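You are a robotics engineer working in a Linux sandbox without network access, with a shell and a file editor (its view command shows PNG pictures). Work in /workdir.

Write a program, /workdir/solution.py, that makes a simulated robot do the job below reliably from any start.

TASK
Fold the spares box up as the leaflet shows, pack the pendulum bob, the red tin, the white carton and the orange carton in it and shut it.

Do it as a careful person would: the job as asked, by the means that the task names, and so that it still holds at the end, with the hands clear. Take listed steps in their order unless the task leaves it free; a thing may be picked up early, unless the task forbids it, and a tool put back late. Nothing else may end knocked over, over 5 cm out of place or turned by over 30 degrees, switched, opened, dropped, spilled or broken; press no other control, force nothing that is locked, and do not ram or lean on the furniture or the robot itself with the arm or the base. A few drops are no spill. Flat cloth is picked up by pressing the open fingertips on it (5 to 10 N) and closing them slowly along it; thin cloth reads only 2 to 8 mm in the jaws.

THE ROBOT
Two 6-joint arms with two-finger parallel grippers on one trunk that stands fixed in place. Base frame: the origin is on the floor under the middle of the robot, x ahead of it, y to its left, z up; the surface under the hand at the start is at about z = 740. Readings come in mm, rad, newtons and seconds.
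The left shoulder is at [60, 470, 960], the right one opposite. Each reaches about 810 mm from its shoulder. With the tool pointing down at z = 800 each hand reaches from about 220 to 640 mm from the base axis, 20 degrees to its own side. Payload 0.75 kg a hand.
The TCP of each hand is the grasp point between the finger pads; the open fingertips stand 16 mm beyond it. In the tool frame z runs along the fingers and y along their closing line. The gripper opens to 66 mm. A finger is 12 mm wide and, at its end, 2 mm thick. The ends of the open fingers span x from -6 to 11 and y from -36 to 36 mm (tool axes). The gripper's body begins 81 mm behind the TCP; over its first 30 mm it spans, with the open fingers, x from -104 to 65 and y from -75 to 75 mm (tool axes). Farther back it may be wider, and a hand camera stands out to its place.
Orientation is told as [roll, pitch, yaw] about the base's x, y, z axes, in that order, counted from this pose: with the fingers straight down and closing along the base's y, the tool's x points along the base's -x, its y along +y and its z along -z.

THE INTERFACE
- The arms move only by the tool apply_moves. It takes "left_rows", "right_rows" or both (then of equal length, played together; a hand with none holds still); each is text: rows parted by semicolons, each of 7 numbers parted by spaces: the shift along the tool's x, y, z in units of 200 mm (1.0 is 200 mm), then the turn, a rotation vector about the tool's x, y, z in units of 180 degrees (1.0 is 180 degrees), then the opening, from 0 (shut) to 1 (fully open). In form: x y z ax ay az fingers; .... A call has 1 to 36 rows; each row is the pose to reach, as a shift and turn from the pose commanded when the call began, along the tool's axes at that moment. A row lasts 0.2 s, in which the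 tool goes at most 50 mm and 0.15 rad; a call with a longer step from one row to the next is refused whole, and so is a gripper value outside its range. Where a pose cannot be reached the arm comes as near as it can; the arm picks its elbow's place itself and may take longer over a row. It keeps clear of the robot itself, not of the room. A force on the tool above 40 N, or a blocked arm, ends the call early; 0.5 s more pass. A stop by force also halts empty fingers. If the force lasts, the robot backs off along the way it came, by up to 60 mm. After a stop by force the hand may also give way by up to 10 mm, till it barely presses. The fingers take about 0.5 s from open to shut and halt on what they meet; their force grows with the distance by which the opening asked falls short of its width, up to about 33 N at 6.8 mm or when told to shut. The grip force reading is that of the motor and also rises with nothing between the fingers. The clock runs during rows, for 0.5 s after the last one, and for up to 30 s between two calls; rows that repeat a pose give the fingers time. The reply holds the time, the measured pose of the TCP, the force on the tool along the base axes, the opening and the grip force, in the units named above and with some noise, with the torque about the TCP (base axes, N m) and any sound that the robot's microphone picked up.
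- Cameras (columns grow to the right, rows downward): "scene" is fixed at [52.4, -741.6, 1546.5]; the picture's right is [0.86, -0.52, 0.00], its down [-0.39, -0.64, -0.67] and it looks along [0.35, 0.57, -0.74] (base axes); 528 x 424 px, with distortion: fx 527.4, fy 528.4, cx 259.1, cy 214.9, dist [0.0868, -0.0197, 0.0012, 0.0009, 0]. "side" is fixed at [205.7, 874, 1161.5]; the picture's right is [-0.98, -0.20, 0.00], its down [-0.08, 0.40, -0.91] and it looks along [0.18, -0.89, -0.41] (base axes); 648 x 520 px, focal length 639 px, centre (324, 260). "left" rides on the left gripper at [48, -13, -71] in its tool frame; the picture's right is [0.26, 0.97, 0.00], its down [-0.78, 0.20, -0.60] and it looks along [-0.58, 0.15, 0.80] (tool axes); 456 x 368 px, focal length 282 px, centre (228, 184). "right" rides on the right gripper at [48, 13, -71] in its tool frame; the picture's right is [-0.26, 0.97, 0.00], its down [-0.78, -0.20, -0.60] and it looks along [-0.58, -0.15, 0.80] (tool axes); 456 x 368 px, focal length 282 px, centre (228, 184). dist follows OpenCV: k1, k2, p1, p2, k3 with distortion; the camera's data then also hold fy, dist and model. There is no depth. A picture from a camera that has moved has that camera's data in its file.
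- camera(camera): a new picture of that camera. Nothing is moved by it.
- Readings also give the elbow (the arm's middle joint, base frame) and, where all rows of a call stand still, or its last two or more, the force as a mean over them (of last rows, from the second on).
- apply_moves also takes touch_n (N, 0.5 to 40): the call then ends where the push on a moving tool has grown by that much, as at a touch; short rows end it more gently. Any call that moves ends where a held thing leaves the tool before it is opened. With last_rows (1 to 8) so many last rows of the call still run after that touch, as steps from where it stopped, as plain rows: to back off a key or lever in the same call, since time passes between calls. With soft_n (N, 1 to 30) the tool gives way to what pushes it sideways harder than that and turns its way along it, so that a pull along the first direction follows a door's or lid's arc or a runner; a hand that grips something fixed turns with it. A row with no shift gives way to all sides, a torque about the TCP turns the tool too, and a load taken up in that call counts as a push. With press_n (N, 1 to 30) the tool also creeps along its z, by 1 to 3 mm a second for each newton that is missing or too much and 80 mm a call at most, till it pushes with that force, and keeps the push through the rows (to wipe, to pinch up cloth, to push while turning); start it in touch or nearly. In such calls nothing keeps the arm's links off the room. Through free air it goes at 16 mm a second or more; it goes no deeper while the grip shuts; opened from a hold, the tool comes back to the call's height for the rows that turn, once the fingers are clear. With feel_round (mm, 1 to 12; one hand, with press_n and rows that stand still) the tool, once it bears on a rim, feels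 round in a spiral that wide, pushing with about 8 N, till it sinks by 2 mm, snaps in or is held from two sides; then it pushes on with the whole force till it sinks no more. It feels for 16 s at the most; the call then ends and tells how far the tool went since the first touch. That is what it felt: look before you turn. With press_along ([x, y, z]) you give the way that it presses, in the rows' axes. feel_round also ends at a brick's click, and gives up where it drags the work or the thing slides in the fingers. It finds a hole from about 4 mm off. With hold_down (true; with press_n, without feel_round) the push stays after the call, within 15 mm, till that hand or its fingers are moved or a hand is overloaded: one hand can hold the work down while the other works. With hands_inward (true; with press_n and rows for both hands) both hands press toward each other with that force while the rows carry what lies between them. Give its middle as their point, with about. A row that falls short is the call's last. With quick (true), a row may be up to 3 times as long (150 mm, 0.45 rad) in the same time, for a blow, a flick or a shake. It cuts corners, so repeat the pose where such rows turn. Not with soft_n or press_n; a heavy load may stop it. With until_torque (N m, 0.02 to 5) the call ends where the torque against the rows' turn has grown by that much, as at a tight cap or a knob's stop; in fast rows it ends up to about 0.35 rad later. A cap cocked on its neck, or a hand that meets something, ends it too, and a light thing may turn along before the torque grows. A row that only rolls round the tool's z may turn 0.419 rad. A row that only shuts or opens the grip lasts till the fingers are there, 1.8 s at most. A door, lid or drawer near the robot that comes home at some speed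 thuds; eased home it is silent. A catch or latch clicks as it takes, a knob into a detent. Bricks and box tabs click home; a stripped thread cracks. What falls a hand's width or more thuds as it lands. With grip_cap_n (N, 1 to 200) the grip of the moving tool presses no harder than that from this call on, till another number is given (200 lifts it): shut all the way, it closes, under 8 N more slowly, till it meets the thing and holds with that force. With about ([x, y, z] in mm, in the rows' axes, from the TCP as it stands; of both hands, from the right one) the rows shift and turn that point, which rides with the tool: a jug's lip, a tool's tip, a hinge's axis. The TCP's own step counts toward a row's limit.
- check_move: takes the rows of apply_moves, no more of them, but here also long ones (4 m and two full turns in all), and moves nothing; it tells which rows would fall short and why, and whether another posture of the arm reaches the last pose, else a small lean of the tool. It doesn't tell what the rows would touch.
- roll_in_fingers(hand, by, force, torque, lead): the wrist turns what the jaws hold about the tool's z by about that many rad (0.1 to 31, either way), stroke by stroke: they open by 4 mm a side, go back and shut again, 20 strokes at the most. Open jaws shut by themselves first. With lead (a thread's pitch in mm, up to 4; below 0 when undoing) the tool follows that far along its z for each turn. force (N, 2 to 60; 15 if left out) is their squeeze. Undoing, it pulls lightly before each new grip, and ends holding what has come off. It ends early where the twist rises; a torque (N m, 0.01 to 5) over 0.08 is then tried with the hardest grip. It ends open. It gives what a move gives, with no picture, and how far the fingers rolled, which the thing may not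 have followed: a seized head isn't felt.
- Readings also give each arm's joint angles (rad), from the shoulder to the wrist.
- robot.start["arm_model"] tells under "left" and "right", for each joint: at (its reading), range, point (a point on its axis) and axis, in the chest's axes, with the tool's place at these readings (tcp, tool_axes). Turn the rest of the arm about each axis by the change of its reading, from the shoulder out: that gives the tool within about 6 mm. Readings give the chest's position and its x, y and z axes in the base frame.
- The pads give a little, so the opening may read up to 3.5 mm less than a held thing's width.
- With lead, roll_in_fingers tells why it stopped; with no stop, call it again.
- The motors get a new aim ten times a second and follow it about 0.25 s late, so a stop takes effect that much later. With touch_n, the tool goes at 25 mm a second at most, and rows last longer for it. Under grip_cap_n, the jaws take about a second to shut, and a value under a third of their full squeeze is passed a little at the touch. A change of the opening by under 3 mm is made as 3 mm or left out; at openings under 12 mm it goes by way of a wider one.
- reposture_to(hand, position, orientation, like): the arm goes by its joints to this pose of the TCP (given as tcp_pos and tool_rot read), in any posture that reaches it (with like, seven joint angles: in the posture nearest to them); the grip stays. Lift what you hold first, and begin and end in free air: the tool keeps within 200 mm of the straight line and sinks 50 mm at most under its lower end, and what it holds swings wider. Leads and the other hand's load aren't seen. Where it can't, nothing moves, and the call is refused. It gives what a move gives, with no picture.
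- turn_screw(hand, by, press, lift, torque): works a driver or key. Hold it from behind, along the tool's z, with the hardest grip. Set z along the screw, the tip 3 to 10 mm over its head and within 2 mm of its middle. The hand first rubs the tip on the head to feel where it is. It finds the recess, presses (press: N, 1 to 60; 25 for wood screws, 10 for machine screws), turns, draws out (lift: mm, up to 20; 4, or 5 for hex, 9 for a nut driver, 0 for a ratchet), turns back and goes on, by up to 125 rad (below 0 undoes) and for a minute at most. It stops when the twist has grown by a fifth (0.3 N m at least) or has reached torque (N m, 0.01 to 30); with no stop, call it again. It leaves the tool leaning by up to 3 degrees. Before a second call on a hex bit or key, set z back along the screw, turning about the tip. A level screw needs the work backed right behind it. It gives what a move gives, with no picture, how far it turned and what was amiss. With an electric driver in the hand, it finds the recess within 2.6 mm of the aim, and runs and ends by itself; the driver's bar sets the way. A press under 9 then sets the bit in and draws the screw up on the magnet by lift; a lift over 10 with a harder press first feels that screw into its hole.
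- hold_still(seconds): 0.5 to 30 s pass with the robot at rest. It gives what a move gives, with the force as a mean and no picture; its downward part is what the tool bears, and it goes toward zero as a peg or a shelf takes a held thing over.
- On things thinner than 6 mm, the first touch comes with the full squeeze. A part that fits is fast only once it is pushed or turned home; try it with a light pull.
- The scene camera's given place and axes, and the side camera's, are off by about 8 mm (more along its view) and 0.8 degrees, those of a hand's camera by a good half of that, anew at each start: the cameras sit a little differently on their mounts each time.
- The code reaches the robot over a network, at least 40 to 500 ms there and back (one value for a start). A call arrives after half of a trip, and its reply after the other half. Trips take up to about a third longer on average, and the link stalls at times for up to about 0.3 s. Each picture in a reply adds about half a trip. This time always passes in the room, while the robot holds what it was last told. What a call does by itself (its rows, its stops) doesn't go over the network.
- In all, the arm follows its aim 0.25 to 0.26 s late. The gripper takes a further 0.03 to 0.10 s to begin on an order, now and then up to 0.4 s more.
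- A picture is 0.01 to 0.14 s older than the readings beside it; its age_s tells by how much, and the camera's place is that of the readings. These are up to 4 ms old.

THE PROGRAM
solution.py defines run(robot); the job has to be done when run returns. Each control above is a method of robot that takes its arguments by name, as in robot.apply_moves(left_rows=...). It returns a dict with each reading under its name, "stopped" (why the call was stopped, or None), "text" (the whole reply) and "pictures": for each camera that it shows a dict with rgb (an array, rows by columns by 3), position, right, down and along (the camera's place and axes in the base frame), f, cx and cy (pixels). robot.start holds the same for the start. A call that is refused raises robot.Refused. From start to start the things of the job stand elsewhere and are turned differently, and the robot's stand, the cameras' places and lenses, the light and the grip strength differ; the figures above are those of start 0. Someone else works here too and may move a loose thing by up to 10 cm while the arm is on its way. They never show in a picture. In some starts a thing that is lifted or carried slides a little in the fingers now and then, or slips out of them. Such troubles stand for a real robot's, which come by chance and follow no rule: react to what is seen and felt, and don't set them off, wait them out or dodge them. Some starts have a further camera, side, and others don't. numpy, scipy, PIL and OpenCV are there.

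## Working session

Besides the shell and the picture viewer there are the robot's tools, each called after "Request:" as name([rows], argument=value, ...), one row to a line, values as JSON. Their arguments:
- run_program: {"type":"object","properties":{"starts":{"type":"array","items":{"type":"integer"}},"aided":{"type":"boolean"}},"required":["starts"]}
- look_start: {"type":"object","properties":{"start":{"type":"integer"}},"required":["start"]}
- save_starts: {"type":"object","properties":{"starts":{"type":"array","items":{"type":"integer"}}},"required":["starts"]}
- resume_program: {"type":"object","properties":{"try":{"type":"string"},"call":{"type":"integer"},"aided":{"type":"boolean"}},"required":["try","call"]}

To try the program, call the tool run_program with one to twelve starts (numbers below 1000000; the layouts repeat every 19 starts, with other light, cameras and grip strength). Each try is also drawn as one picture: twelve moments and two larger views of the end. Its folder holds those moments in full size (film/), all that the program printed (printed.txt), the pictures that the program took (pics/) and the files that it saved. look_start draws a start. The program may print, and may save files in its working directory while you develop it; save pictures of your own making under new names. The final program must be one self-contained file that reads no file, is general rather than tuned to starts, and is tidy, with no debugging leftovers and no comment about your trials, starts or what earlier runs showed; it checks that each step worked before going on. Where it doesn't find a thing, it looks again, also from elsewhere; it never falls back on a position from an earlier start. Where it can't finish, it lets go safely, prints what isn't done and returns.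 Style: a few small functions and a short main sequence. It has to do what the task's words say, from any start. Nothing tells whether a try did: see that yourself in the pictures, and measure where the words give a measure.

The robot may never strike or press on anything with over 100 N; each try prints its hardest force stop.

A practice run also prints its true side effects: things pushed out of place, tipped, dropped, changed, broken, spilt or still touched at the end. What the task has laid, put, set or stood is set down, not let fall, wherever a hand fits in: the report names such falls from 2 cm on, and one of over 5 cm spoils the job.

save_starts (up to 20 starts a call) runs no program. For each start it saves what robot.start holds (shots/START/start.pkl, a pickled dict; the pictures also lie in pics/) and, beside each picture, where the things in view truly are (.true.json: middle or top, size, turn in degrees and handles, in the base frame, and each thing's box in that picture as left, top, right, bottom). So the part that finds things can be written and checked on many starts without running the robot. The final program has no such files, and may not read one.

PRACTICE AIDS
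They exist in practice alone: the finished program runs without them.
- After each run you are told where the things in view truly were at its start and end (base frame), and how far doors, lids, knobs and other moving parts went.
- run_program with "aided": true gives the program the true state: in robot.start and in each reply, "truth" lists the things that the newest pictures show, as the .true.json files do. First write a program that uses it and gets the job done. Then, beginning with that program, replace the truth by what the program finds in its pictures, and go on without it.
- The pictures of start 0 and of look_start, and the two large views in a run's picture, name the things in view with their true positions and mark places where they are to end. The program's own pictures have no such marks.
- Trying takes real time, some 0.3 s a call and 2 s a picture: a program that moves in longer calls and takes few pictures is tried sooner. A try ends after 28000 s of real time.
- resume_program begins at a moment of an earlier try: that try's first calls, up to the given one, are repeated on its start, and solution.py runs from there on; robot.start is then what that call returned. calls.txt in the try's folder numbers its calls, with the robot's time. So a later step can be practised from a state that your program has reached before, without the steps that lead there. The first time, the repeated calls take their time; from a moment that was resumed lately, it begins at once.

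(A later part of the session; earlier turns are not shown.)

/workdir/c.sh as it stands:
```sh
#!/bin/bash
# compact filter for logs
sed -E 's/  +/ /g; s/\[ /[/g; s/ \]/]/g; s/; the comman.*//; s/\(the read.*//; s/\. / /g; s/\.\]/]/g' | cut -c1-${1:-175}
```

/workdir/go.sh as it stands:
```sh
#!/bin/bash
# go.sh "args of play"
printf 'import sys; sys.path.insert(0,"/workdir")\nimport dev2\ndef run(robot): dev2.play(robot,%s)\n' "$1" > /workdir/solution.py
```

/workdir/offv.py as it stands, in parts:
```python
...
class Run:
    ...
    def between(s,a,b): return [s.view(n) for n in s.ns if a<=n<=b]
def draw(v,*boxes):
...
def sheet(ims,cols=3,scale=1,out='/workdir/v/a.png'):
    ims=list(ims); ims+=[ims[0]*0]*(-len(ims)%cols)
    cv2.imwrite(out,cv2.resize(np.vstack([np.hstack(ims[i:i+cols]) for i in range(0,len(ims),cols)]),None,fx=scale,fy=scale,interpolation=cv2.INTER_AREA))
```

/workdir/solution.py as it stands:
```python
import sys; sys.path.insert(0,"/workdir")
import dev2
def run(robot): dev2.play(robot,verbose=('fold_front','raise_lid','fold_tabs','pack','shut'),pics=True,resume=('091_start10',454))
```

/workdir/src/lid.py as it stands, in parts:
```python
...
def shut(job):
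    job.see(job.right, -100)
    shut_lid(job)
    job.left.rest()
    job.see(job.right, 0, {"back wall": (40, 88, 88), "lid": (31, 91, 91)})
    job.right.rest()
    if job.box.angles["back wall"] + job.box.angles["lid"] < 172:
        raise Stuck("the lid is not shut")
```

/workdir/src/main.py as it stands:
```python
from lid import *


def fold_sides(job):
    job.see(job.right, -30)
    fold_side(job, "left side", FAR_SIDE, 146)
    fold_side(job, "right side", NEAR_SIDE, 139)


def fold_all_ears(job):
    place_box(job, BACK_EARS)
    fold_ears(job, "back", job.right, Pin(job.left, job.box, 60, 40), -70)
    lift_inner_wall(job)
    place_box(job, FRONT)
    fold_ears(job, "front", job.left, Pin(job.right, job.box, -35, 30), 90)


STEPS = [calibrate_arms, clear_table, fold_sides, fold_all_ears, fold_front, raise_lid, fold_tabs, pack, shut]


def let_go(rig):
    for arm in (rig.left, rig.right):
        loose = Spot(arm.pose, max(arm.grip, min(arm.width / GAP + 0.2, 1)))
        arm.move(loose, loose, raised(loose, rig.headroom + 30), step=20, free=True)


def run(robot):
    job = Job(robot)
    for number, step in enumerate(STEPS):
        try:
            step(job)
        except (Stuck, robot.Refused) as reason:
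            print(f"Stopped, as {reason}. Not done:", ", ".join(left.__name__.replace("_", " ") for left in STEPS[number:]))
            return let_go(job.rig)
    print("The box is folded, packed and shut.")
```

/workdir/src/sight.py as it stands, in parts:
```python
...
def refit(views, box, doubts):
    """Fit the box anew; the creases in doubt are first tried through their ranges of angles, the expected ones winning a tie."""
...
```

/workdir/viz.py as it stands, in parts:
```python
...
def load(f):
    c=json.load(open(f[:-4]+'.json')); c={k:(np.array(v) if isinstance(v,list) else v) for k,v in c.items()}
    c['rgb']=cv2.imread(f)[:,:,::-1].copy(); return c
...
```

```bash
cd /workdir && grep -v ' find ' runs/095_start10/log.txt | ./c.sh | tail -90
```

```text
461 see [-1.3 0.8 0.3] n298 m0.0% box 371 -107 -3 | I~12(+5) RS=80 LS=86 RF=79 LF=79
465 scoop [-6.2 178 3.6] [-6.9 146.1 20.7] [6 -1 -3] g 34.6 1.3 box 371 -107 -3 | F=1 T=2 I=15 RS=80 LS=86 RF=79 LF=79
468 up [-3.4 74.5 83.7] [-8.4 42.7 100.1] [-9 14 3] g 34.5 0.6 box 371 -107 -3 | F=91 T=6 I=21 RS=78 LS=81 RF=91 LF=91
476 see [-1.2 -0.7 0.2] n402 m0.2% box 370 -107 -3 | F=44 T=1 I=15 RS=78 LS=81 RF=79 LF=79
481 see [-0.8 0.4 -0.1] n198 m0.1% box 370 -107 -3 | F=44 T=1 I=15 RS=78 LS=81 RF=79 LF=79
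484 down [1 173.5 33.9] [0.9 112.7 28.5] [1 2 5] g 59.5 0.0 box 370 -107 -3 | F=39 T=1 I=15 RS=78 LS=81 RF=79 LF=79
486 narrow [-0.3 150.9 26.4] [-0.4 120.4 23.5] [11 20 1] g 29.1 1.8 box 370 -108 -3 | F=28 T=12 I=31 RS=78 LS=81 RF=79 LF=79
488 flat [-1.3 150.2 5.4] [-1.4 126.9 3.5] [-3 -3 16] g 21.8 4.1 box 370 -108 -3 | T=36 I=42 RS=78 LS=81 RF=79 LF=79
490 clamp [-0.1 141 5] [-0.2 134.3 4.4] [-3 -6 11] g 5.1 23.8 box 370 -107 -3 | T=48 I=46 RS=78 LS=81 RF=78 LF=79
492 bent [0.2 137.1 7.8] [0.2 132.8 4.2] [2 1 11] g 4.0 23.7 box 371 -106 -3 | T=89 I=42 RS=78 LS=81 RF=78 LF=79
499 see [-1.2 0.9 -0.1] n269 m0.0% box 371 -112 -3 | F=13 T=58(+5) I=23(-6) RS=78 LS=81 RF=78 LF=78
507 see [-1.2 -0.6 0.3] n292 m0.0% box 368 -102 -3 | F~14 T~58(+5) I~23(-6) RS=78 LS=81 RF=78 LF=78
513 see [-2.1 2.4 0.5] n616 m0.1% box 369 -102 -3 | F=14 T=58(+6) I~23(-7) RS=78 LS=81 RF=78 LF=78(+3)
517 trued [111.3 40.4 40.7] [110.1 39.3 40.7] [19 -17 -4] g 0.0 17.2 box 369 -102 -3 | F=6 T=58 I=23 RS=78 LS=91 RF=78 LF=78
523 see [-2.7 2.8 0.5] n619 m0.1% box 369 -102 -3 | F=13(+3) T=58(+5) I~23(-7) RS=78 LS=86 RF=78 LF=78(+5)
527 trued [-97.5 45.1 31.1] [-99 44.4 31.1] [-12 20 3] g 0.0 18.2 box 369 -102 -3 | F=10 T=58 I=23 RS=90 LS=86 RF=78 LF=78
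533 see [-2.7 2.9 0.5] n636 m0.1% box 369 -102 -3 | F=13(+3) T=58(+5) I~23(-7) RS=83 LS=86 RF=78 LF=78(+6)
538 stood [3.6 87 35.3] [-1.1 44.8 68.1] [-9 12 6] g 52.0 0.9 box 369 -102 -3 | F=87 T=53 I=26 RS=82 LS=82 RF=95 LF=93
540 roll [2.5 90.8 29.3] [0.4 47 48.2] [-6 9 5] g 46.2 1.0 box 369 -102 -3 | F=85 T=73 I=38 RS=87 LS=87 RF=89 LF=89
542 roll [1.5 91.6 28.9] [-0.1 48.1 40.6] [-9 12 4] g 43.5 0.6 box 369 -102 -3 | F=86 T=81 I=39 RS=88 LS=88 RF=89 LF=89
544 roll [-0.5 89.6 31.5] [-0.7 50.2 34.8] [-8 14 5] g 37.9 0.9 box 369 -102 -3 | F=87 T=89 I=40 RS=89 LS=89 RF=89 LF=89
546 roll [-1.5 87.3 31.2] [-1.4 54.5 31.2] [-11 18 7] g 31.2 1.8 box 369 -102 -3 | F=88 T=90 I=46 RS=89 LS=90 RF=89 LF=90
548 roll [-0.6 87.5 23.2] [-0.5 55.3 23.1] [-8 14 6] g 30.6 0.5 box 369 -102 -3 | F=90 T=98 I=48 RS=90 LS=90 RF=90 LF=90
550 low [1.3 86.4 12] [1.4 50.9 12.3] [-7 10 6] g 33.9 0.5 box 369 -102 -3 | F=90 T=98 I=52 RS=90 LS=90 RF=90 LF=90
552 squeeze [-1.8 86.1 9.1] [-1.8 76.1 9.2] [5 -10 -7] g 8.4 22.4 box 368 -101 -3 | F=90 T=72 I=108 RS=88 LS=89 RF=90 LF=90
554 release [-1.5 98.7 12] [-1.5 58.4 11.9] [-12 18 3] g 38.7 0.0 box 368 -101 -3 | F=90 T=79 I=100 RS=89 LS=89 RF=90 LF=90
561 see [-1.7 0.1 0.9] n636 m0.1% box 367 -101 -3 | F=90 T=80 I=99 RS=89 LS=89(-3) RF=90(-7) LF=90(-4)
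!! 563 heard: click, click
564 home [20.3 81.1 53.9] [-21.1 81.4 53.8] [2 -2 24] g 39.8 0.1 box 367 -101 -3 | F=90 T=89 I=90 RS=89 LS=89 RF=90 LF=90
== fold_front done at call 565, 1331 s, real 178 s cpu 9
569 hold [1.3 85.1 9] [1.2 75.1 9.1] [0 0 6] g 8.4 24.4 box 367 -104 -3 | F=90 RB=77 LB=78
571 tipped [1.3 -71.8 211.9] [1.9 -72.6 194] [-3 5 38] g 16.3 23.9 box 365 -194 -2 t72 | F=91 RB=81 LB=81 B=26
578 see [-1.9 -0.6 0.3] n435 m0.1% box 367 -103 -2 | F~90 RB=80(-4) LB=80(-3) B=22 LID=15(-3)
== raise_lid done at call 578, 1370 s, real 203 s cpu 10
582 hold [3.2 89.1 11.5] [3.3 79.1 11.5] [0 0 5] g 8.4 24.0 box 367 -103 -2 | B=22 LID~15
587 see [-3.7 -0.7 0.4] n346 m0.0% box 363 -55 0 | B~22 LID~15
590 grip [111.6 -233.6 100.5] [111.6 -235.7 97.7] [1 -1 4] g 1.9 24.1 box 363 -55 0 | B~22 LID=15
592 twisted [54.1 -191 147.5] [56.3 -185.7 150.4] [15 4 -3] g 4.8 23.2 box 362 -54 0 t3 | B~22 LID=26 LW=148 FL=-16
600 see [-4.3 -0.4 0.6] n358 m0.2% box 362 -53 0 | B~22(+4) LID~15 LW~88 FL=-5(+5)
605 see [-2.8 0.6 0.5] n320 m0.1% box 381 -52 0 | B~22(+4) LID~15 LW~88 FL=-5(+5)
608 grip [-111.4 -233.8 105.6] [-111.5 -236 102.9] [-4 -2 -1] g 1.9 23.6 box 381 -52 0 | B~22 LID=15 LW~88 FL=-5
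610 twisted [-51.8 -233.8 106.2] [-53.8 -230.1 110.9] [-11 -5 3] g 4.6 23.9 box 385 -50 1 | B~22 LID=9 LW~88 RW=148 FL=-18
618 see [-3.8 -0.2 0.2] n446 m0.1% box 384 -49 0 | B~22(+5) LID~9 LW~88 RW=87 FL=-7(+7)
623 see [-4.7 -1.1 0.5] n438 m0.1% box 375 -49 0 | B~22(+5) LID~9 LW~88 RW~87 FL=-6(+7)
626 grip [23.1 -286.1 127.7] [23.1 -288.1 124.8] [-4 2 2] g 1.9 23.5 box 374 -49 0 | B~22 LID=10 LW=88 RW~87 FL=-1
628 twisted [21.2 -247.2 105.3] [21.2 -247.7 108.8] [-4 -5 4] g 1.9 24.0 box 372 -50 0 | B~22 LID=16 LW=88 RW=87 FL=140
636 see [-3.6 -1.1 0.3] n480 m0.0% box 370 -50 0 | B~22 LID~14 LW~88 RW~87 FL=75
644 see [-3.2 1.3 0.3] n267 m0.0% box 363 45 0 | B=19 LID~14 LW~88 RW=87 FL~75
== fold_tabs done at call 644, 1608 s, real 410 s cpu 17
656 see [-3.6 1.1 0.1] n291 m0.0% box 363 45 0 | B=19 LID~14(-3)
660 pack orange carton left [309 390] -> [330 -1] lean 0 w45 cost 0
663 grasp [-46.6 365.5 4.6] [-65.6 324.7 4.6] [-1 0 7] g 43.4 23.9 box 363 45 0 | B~19 LID~14
667 set [-7.4 -43.8 7.6] [-52.4 -44.4 7.9] [-2 3 4] g 43.4 24.4 box 363 45 0 | B=19 LID~14
686 see [-2.4 1.3 -0] n285 m0.0% box 363 45 0 | B=19(+3) LID~14(-4)
690 pack white carton left [329 268] -> [406 8] lean 0 w30 cost 0
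693 grasp [-23.2 222.4 3.5] [-53.2 219.4 3.5] [0 1 4] g 28.5 23.7 box 363 45 0 | B~19 LID~14
697 set [57.1 -36 7.6] [27 -36.1 7.7] [2 -1 3] g 28.5 23.7 box 363 45 0 | B=19 LID~14
716 see [-3.3 0.5 0] n285 m0.0% box 363 45 0 | B=19(+4) LID~14(-5)
720 pack pendulum bob left [332 492] -> [330 69] lean 0 w55 cost 1
723 grasp [-8.9 461.2 3.6] [-59.5 437.3 3.6] [-1 0 8] g 54.3 24.2 box 363 45 0 | B~19 LID~14
727 set [-1.2 26.8 6.7] [-57.1 27 6.4] [1 -1 2] g 54.3 23.9 box 363 45 0 | B=19 LID~14
746 see [-3.3 0.4 0.1] n269 m0.0% box 363 46 0 | B=19(+5) LID~14(-5)
750 pack red tin left [408 307] -> [397 80] lean 0 w52 cost 0
753 grasp [68.2 267.8 3.4] [17.7 253.6 3.5] [-3 1 6] g 50.9 23.8 box 363 46 0 | B~19 LID~14
757 set [60.8 39 5.7] [8.3 39 6] [-9 10 4] g 50.9 24.2 box 363 46 0 | B=19 LID~14
== pack done at call 764, 1859 s, real 553 s cpu 25
769 see [-3.2 -1 0.1] n304 m0.1% box 363 46 0 | RB=79(-3) LB=79 B=19(+5) LID=14(-5) LW=88 RW=87 FL=75
773 steady [6.3 87.8 47.8] [3.8 77.4 57.4] [-8 7 18] g 12.8 4.0 box 365 40 -2 | RB=79 LB=79 B~19 LID~14 LW~88 RW~87 FL~75
777 push (40, 20, 132) [10.4 -196.8 139.5] [-10.7 -196.7 139.8] [1 -2 -9] g 19.5 0.1 box 366 40 -2 | RB~79 LB~79 B~19 LID=44 LW=88 RW=87 FL=75
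779 push (52, 30, 115) [11.2 -139.5 148.6] [-9.9 -139.4 148.7] [-2 -2 -4] g 19.5 0.0 box 366 40 -2 | RB~79 LB~79 B~19 LID=38 LW=88 RW=87 FL=75
781 push (55, 38, 70) [12.3 -117.9 109] [-8.8 -117.7 109] [-7 -6 4] g 19.5 0.1 box 366 39 -2 | RB~79 LB~79 B=58 LID=38 LW=88 RW=87 FL=75
783 push (58, 36, 10) [12.6 -119 50.4] [-8.5 -118.8 50.4] [-5 -7 6] g 19.5 0.1 box 366 39 -2 | RB=88 LB=88 B=66 LID=31 LW~88 RW~87 FL~75
785 push (75, 28, 3) [11.5 -104.8 51.2] [-9.6 -104.6 51.3] [-6 -8 5] g 19.5 0.0 box 366 39 -2 | RB=89 LB=89 B=82 LID=31 LW~88 RW~87 FL~75
787 push (90, 25, 3) [12.7 -96.1 50.9] [-7.3 -95.8 51.2] [-5 -13 2] g 18.4 0.2 box 366 39 -2 | RB=91 LB=91 B=91 LID=39 LW~88 RW~87 FL~75
789 push (90, 35, 25) [18.1 -89.7 57.7] [-3.1 -88.9 58.1] [1 -7 -7] g 19.6 0.7 box 368 40 -1 | RB=91 LB=91 B=91 LID=43 LW~88 RW~87 FL~75
791 push (90, 48, 45) [17.3 -67.2 73.1] [-3.9 -66.8 73.3] [-6 -10 3] g 19.6 0.5 box 368 40 -1 | RB=90 LB=90 B=90 LID=52 LW~88 RW~87 FL=75
793 push (90, 58, 55) [15.5 -51.4 74.8] [-5.7 -51 75] [-7 -12 3] g 19.6 0.5 box 368 40 -1 | RB=90 LB=90 B=90 LID=62 LW~88 RW~87 FL=75
795 push (90, 58, 75) [13.4 -31.9 86.1] [-7.7 -31.6 86.2] [-8 -11 1] g 19.5 0.1 box 368 40 -1 | RB~90 LB~90 B=90 LID=61 LW=88 RW=87 FL=75
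797 push (90, 60, 95) [12.9 -13.1 92.1] [-8.2 -12.9 92.3] [-8 -12 2] g 19.5 0.3 box 368 40 -1 | RB~90 LB~90 B=90 LID=64 LW=88 RW=87 FL=75
799 push (90, 62, 92) [12.1 -11.2 91] [-9.1 -11.2 91] [3 1 6] g 19.6 0.2 box 368 40 -1 | RB~90 LB~90 B=90 LID=65 LW=88 RW=87 FL=75
803 tuck [-0.5 66.2 89.1] [-0.5 64.9 90.1] [-8 8 4] g 0.0 18.5 box 369 40 -1 | RB~90 LB~90 B=86 LID=78 LW=88 RW=87 FL=88
805 tucked [-3.3 69.4 56.2] [-3.3 68.1 57.1] [1 0 5] g 0.0 19.0 box 369 40 -1 | RB~90 LB~90 B=87 LID=92 LW~88 RW=88 FL=88
808 pressed [11.7 3.1 52.6] [-9.2 3.2 52.6] [-2 -5 14] g 19.3 0.1 box 367 49 -1 | RB=94 LB~90 B=91 LID=92 LW=88 RW=88 FL=89
815 see [-2.5 -0.4 1] n309 m0.1% box 368 50 -1 | RB=89(-8) LB=89(-5) B=87 LID=92(-7) LW=88 RW=88 FL=88(-11)
STUCK in shut 816 the lid is not shut
```

View /workdir/runs/095_start10/film.png

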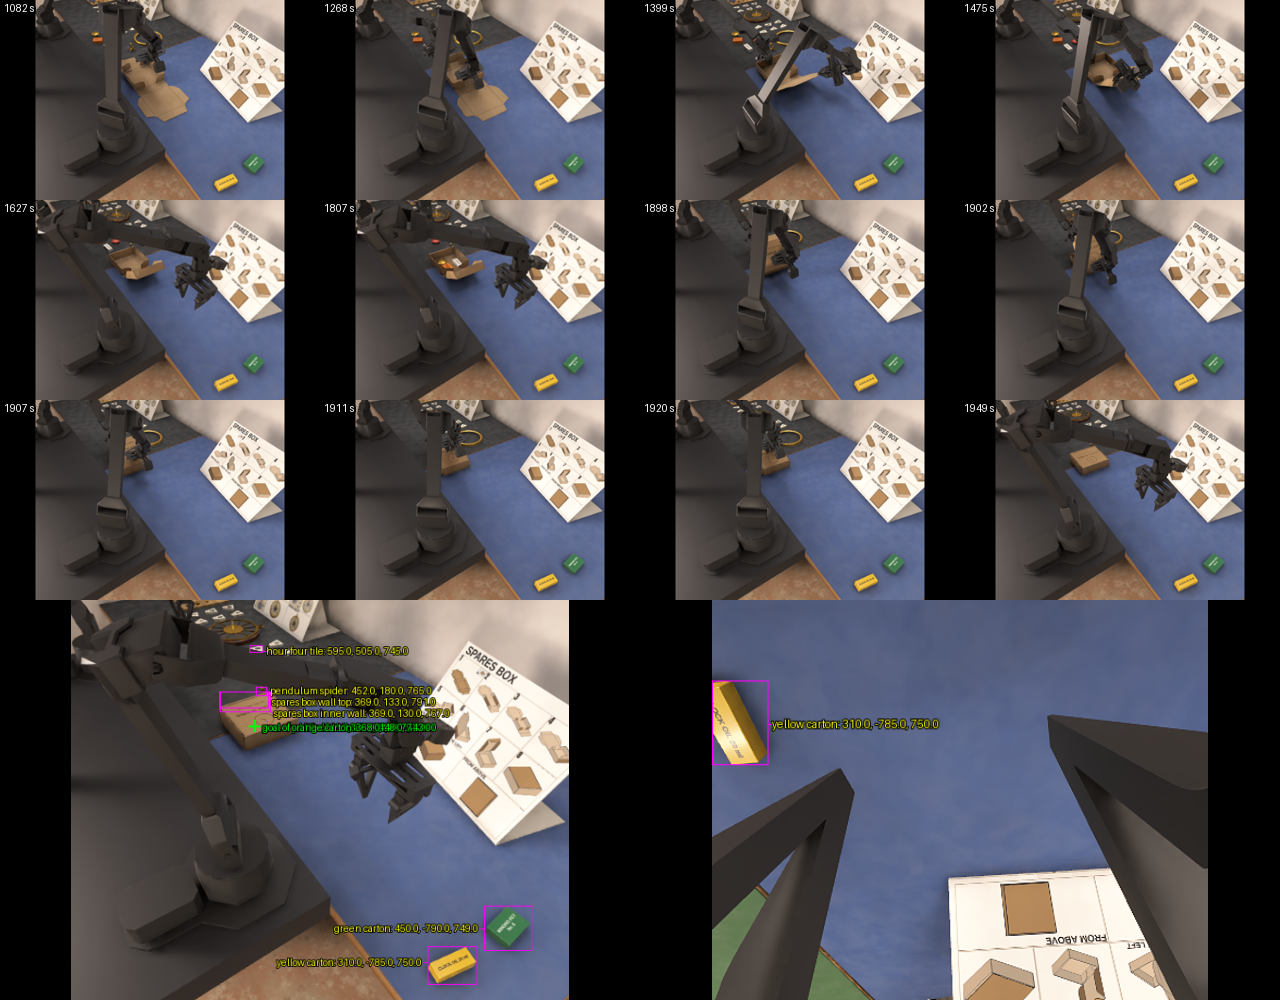

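```bash
cd /workdir && cat offv.py && ls runs/095_start10/views | tail -5 && ls runs/095_start10/pics | tail -8
```

```text
# offline: rebuild the views of a run
import sys,pickle,glob,os
sys.path.insert(0,'/workdir/src')
from main import *
np.set_printoptions(precision=1,suppress=True,linewidth=200)
class Fake:
    def __init__(s,st): s.start=st
class Run:
    def __init__(s,run=None):
        s.dir=sorted(glob.glob('/workdir/runs/%s*'%(run or '')))[-1]
        s.job=Job(Fake(pickle.load(open(s.dir+'/start.pkl','rb'))))
        s.ns=sorted(int(f[:4]) for f in os.listdir(s.dir+'/views'))
    def view(s,n):
        d=pickle.load(open(s.dir+'/views/%04d.pkl'%n,'rb')); p={**d['picture'],'rgb':cv2.imdecode(d['picture']['rgb'],1)}
        a=getattr(s.job.rig,d['name'],None)
        if a:
            q=np.zeros(7); q[JOINTS]=d['q']; s.job.rig.last={**s.job.rig.last,a.side+'_joint angles':q,a.side+'_grip_width':d['width']}; a.errors=d['errors']
        v=View(p,d['gains'],a); v.d=d; v.n=n
        v.box=d['box'] and Box(*d['box'])
        if 'spares box' in d['T']:
            b=d['T']['spares box']; v.true=Box(d['G']@frame([*b['centre'][:2],740],turn(Z,b['yaw']+180)),{k:d['T']['spares box '+k]['now'] for k in CREASES if 'spares box '+k in d['T']})
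        return v
    def between(s,a,b): return [s.view(n) for n in s.ns if a<=n<=b]
def draw(v,*boxes):
    im=np.ascontiguousarray(v.picture['rgb'][...,::-1])
    for box,c in zip(boxes,[(0,255,0),(0,0,255),(255,255,0)]):
        for o in box.outlines():
            p=v.project(o)
            if np.isfinite(p).all(): cv2.polylines(im,[np.int32(np.clip(p-0.5,-3000,3000)*8)],True,c,1,cv2.LINE_AA,3)
    im=cv2.resize(im,(456,368))
    if v.arm: im=np.ascontiguousarray(im[::-1,::-1])
    cv2.putText(im,str(v.n),(4,16),0,0.55,(0,255,255),2); return im
def sheet(ims,cols=3,scale=1,out='/workdir/v/a.png'):
    ims=list(ims); ims+=[ims[0]*0]*(-len(ims)%cols)
    cv2.imwrite(out,cv2.resize(np.vstack([np.hstack(ims[i:i+cols]) for i in range(0,len(ims),cols)]),None,fx=scale,fy=scale,interpolation=cv2.INTER_AREA))
0764.pkl
0767.pkl
0769.pkl
0813.pkl
0815.pkl
866_scene.json
866_scene.png
869_scene.json
869_scene.png
874_right.json
874_right.png
876_right.json
876_right.png
```

```bash
cd /workdir && cat > t5.py <<'E'
from offv import *
R=Run('095')
vs=R.between(762,816)
print([v.n for v in vs])
vs=R.between(813,816)
fit=refit(vs,vs[0].box,{"back wall": (40, 88), "lid": (31, 91)})
print(fit.box.angles)
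sheet([draw(v,v.true) for v in R.between(760,769)[:4]]+[draw(v,v.true,fit.box) for v in vs],3)
E
python3 t5.py
```

```text
[762, 764, 767, 769, 813, 815]
{'left side': np.float64(86.42299004311064), 'right side': np.float64(90.65583095124276), 'left front ear': np.float64(89.29452974309766), 'right front ear': np.float64(89.18251707707925), 'left back ear': np.float64(83.90157245635262), 'right back ear': np.float64(80.95737861982997), 'front wall': np.float64(87.2770651140694), 'wall top': np.float64(81.97956968816364), 'inner wall': np.float64(97.0), 'back wall': np.float64(86.17039540386229), 'lid': np.float64(85.18567261208852), 'left lid wing': np.float64(89.6120802038379), 'right lid wing': np.float64(89.48969389351527), 'lid flap': np.float64(76.33819100636819)}
```

View /workdir/v/a.png

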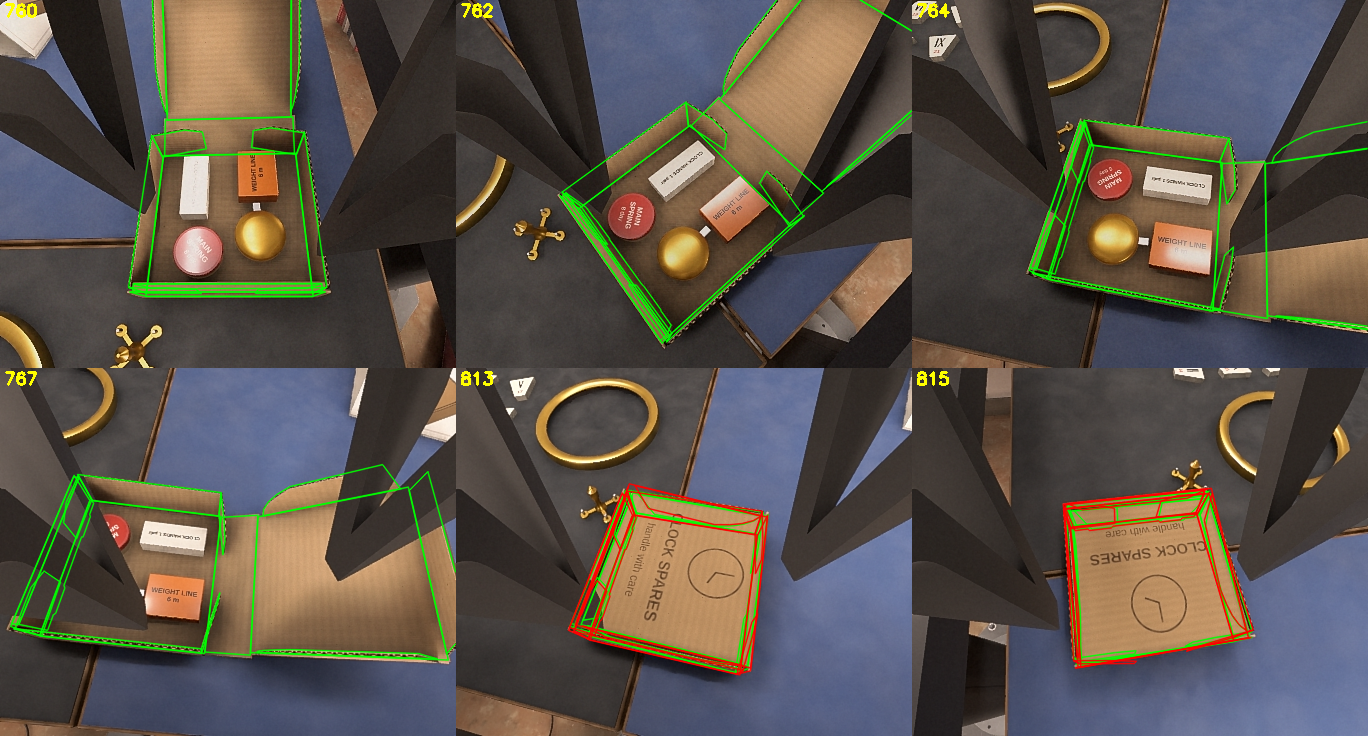

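```bash
cd /workdir && cat > t6.py <<'E'
import json,glob,os
for d in sorted(glob.glob('shots/*'),key=lambda d:int(d.split('/')[1]))[:19]:
    T={}
    for f in glob.glob(d+'/**/*.true.json',recursive=True):
        j=json.load(open(f)); j=j if isinstance(j,list) else j.get('things',j)
        for t in j: T[t['name']]=t
    o=[]
    for n,t in T.items():
        if 'spares' in n or n in ('pendulum bob','red tin','white carton','orange carton'): continue
        c=t.get('centre') or t.get('top')
        if c[0]<600 and -640<c[1]<330: o.append('%s(%d,%d|%s)'%(n.split()[-1],c[0],c[1],'x'.join('%d'%s for s in t.get('size',[]))))
    print(d[6:],' '.join(o))
E
python3 t6.py
```

```text
0 
1 
2 
3 
4 
5 spider(452,280|45x45x50)
6 
7 
8 
9 
10 spider(452,180|45x45x50)
11 
12 spider(502,280|45x45x50)
13 spider(452,280|45x45x50)
14 
15 spider(452,280|45x45x50)
16 
17 spider(452,180|45x45x50)
18 
```

```bash
cd /workdir && sed -i 's/job.box.angles\["lid"\] < 172/job.box.angles["lid"] < 165/' src/lid.py && ./go.sh "verbose=('shut','fold_front'),pics=True"
```

```text
(no output)
```

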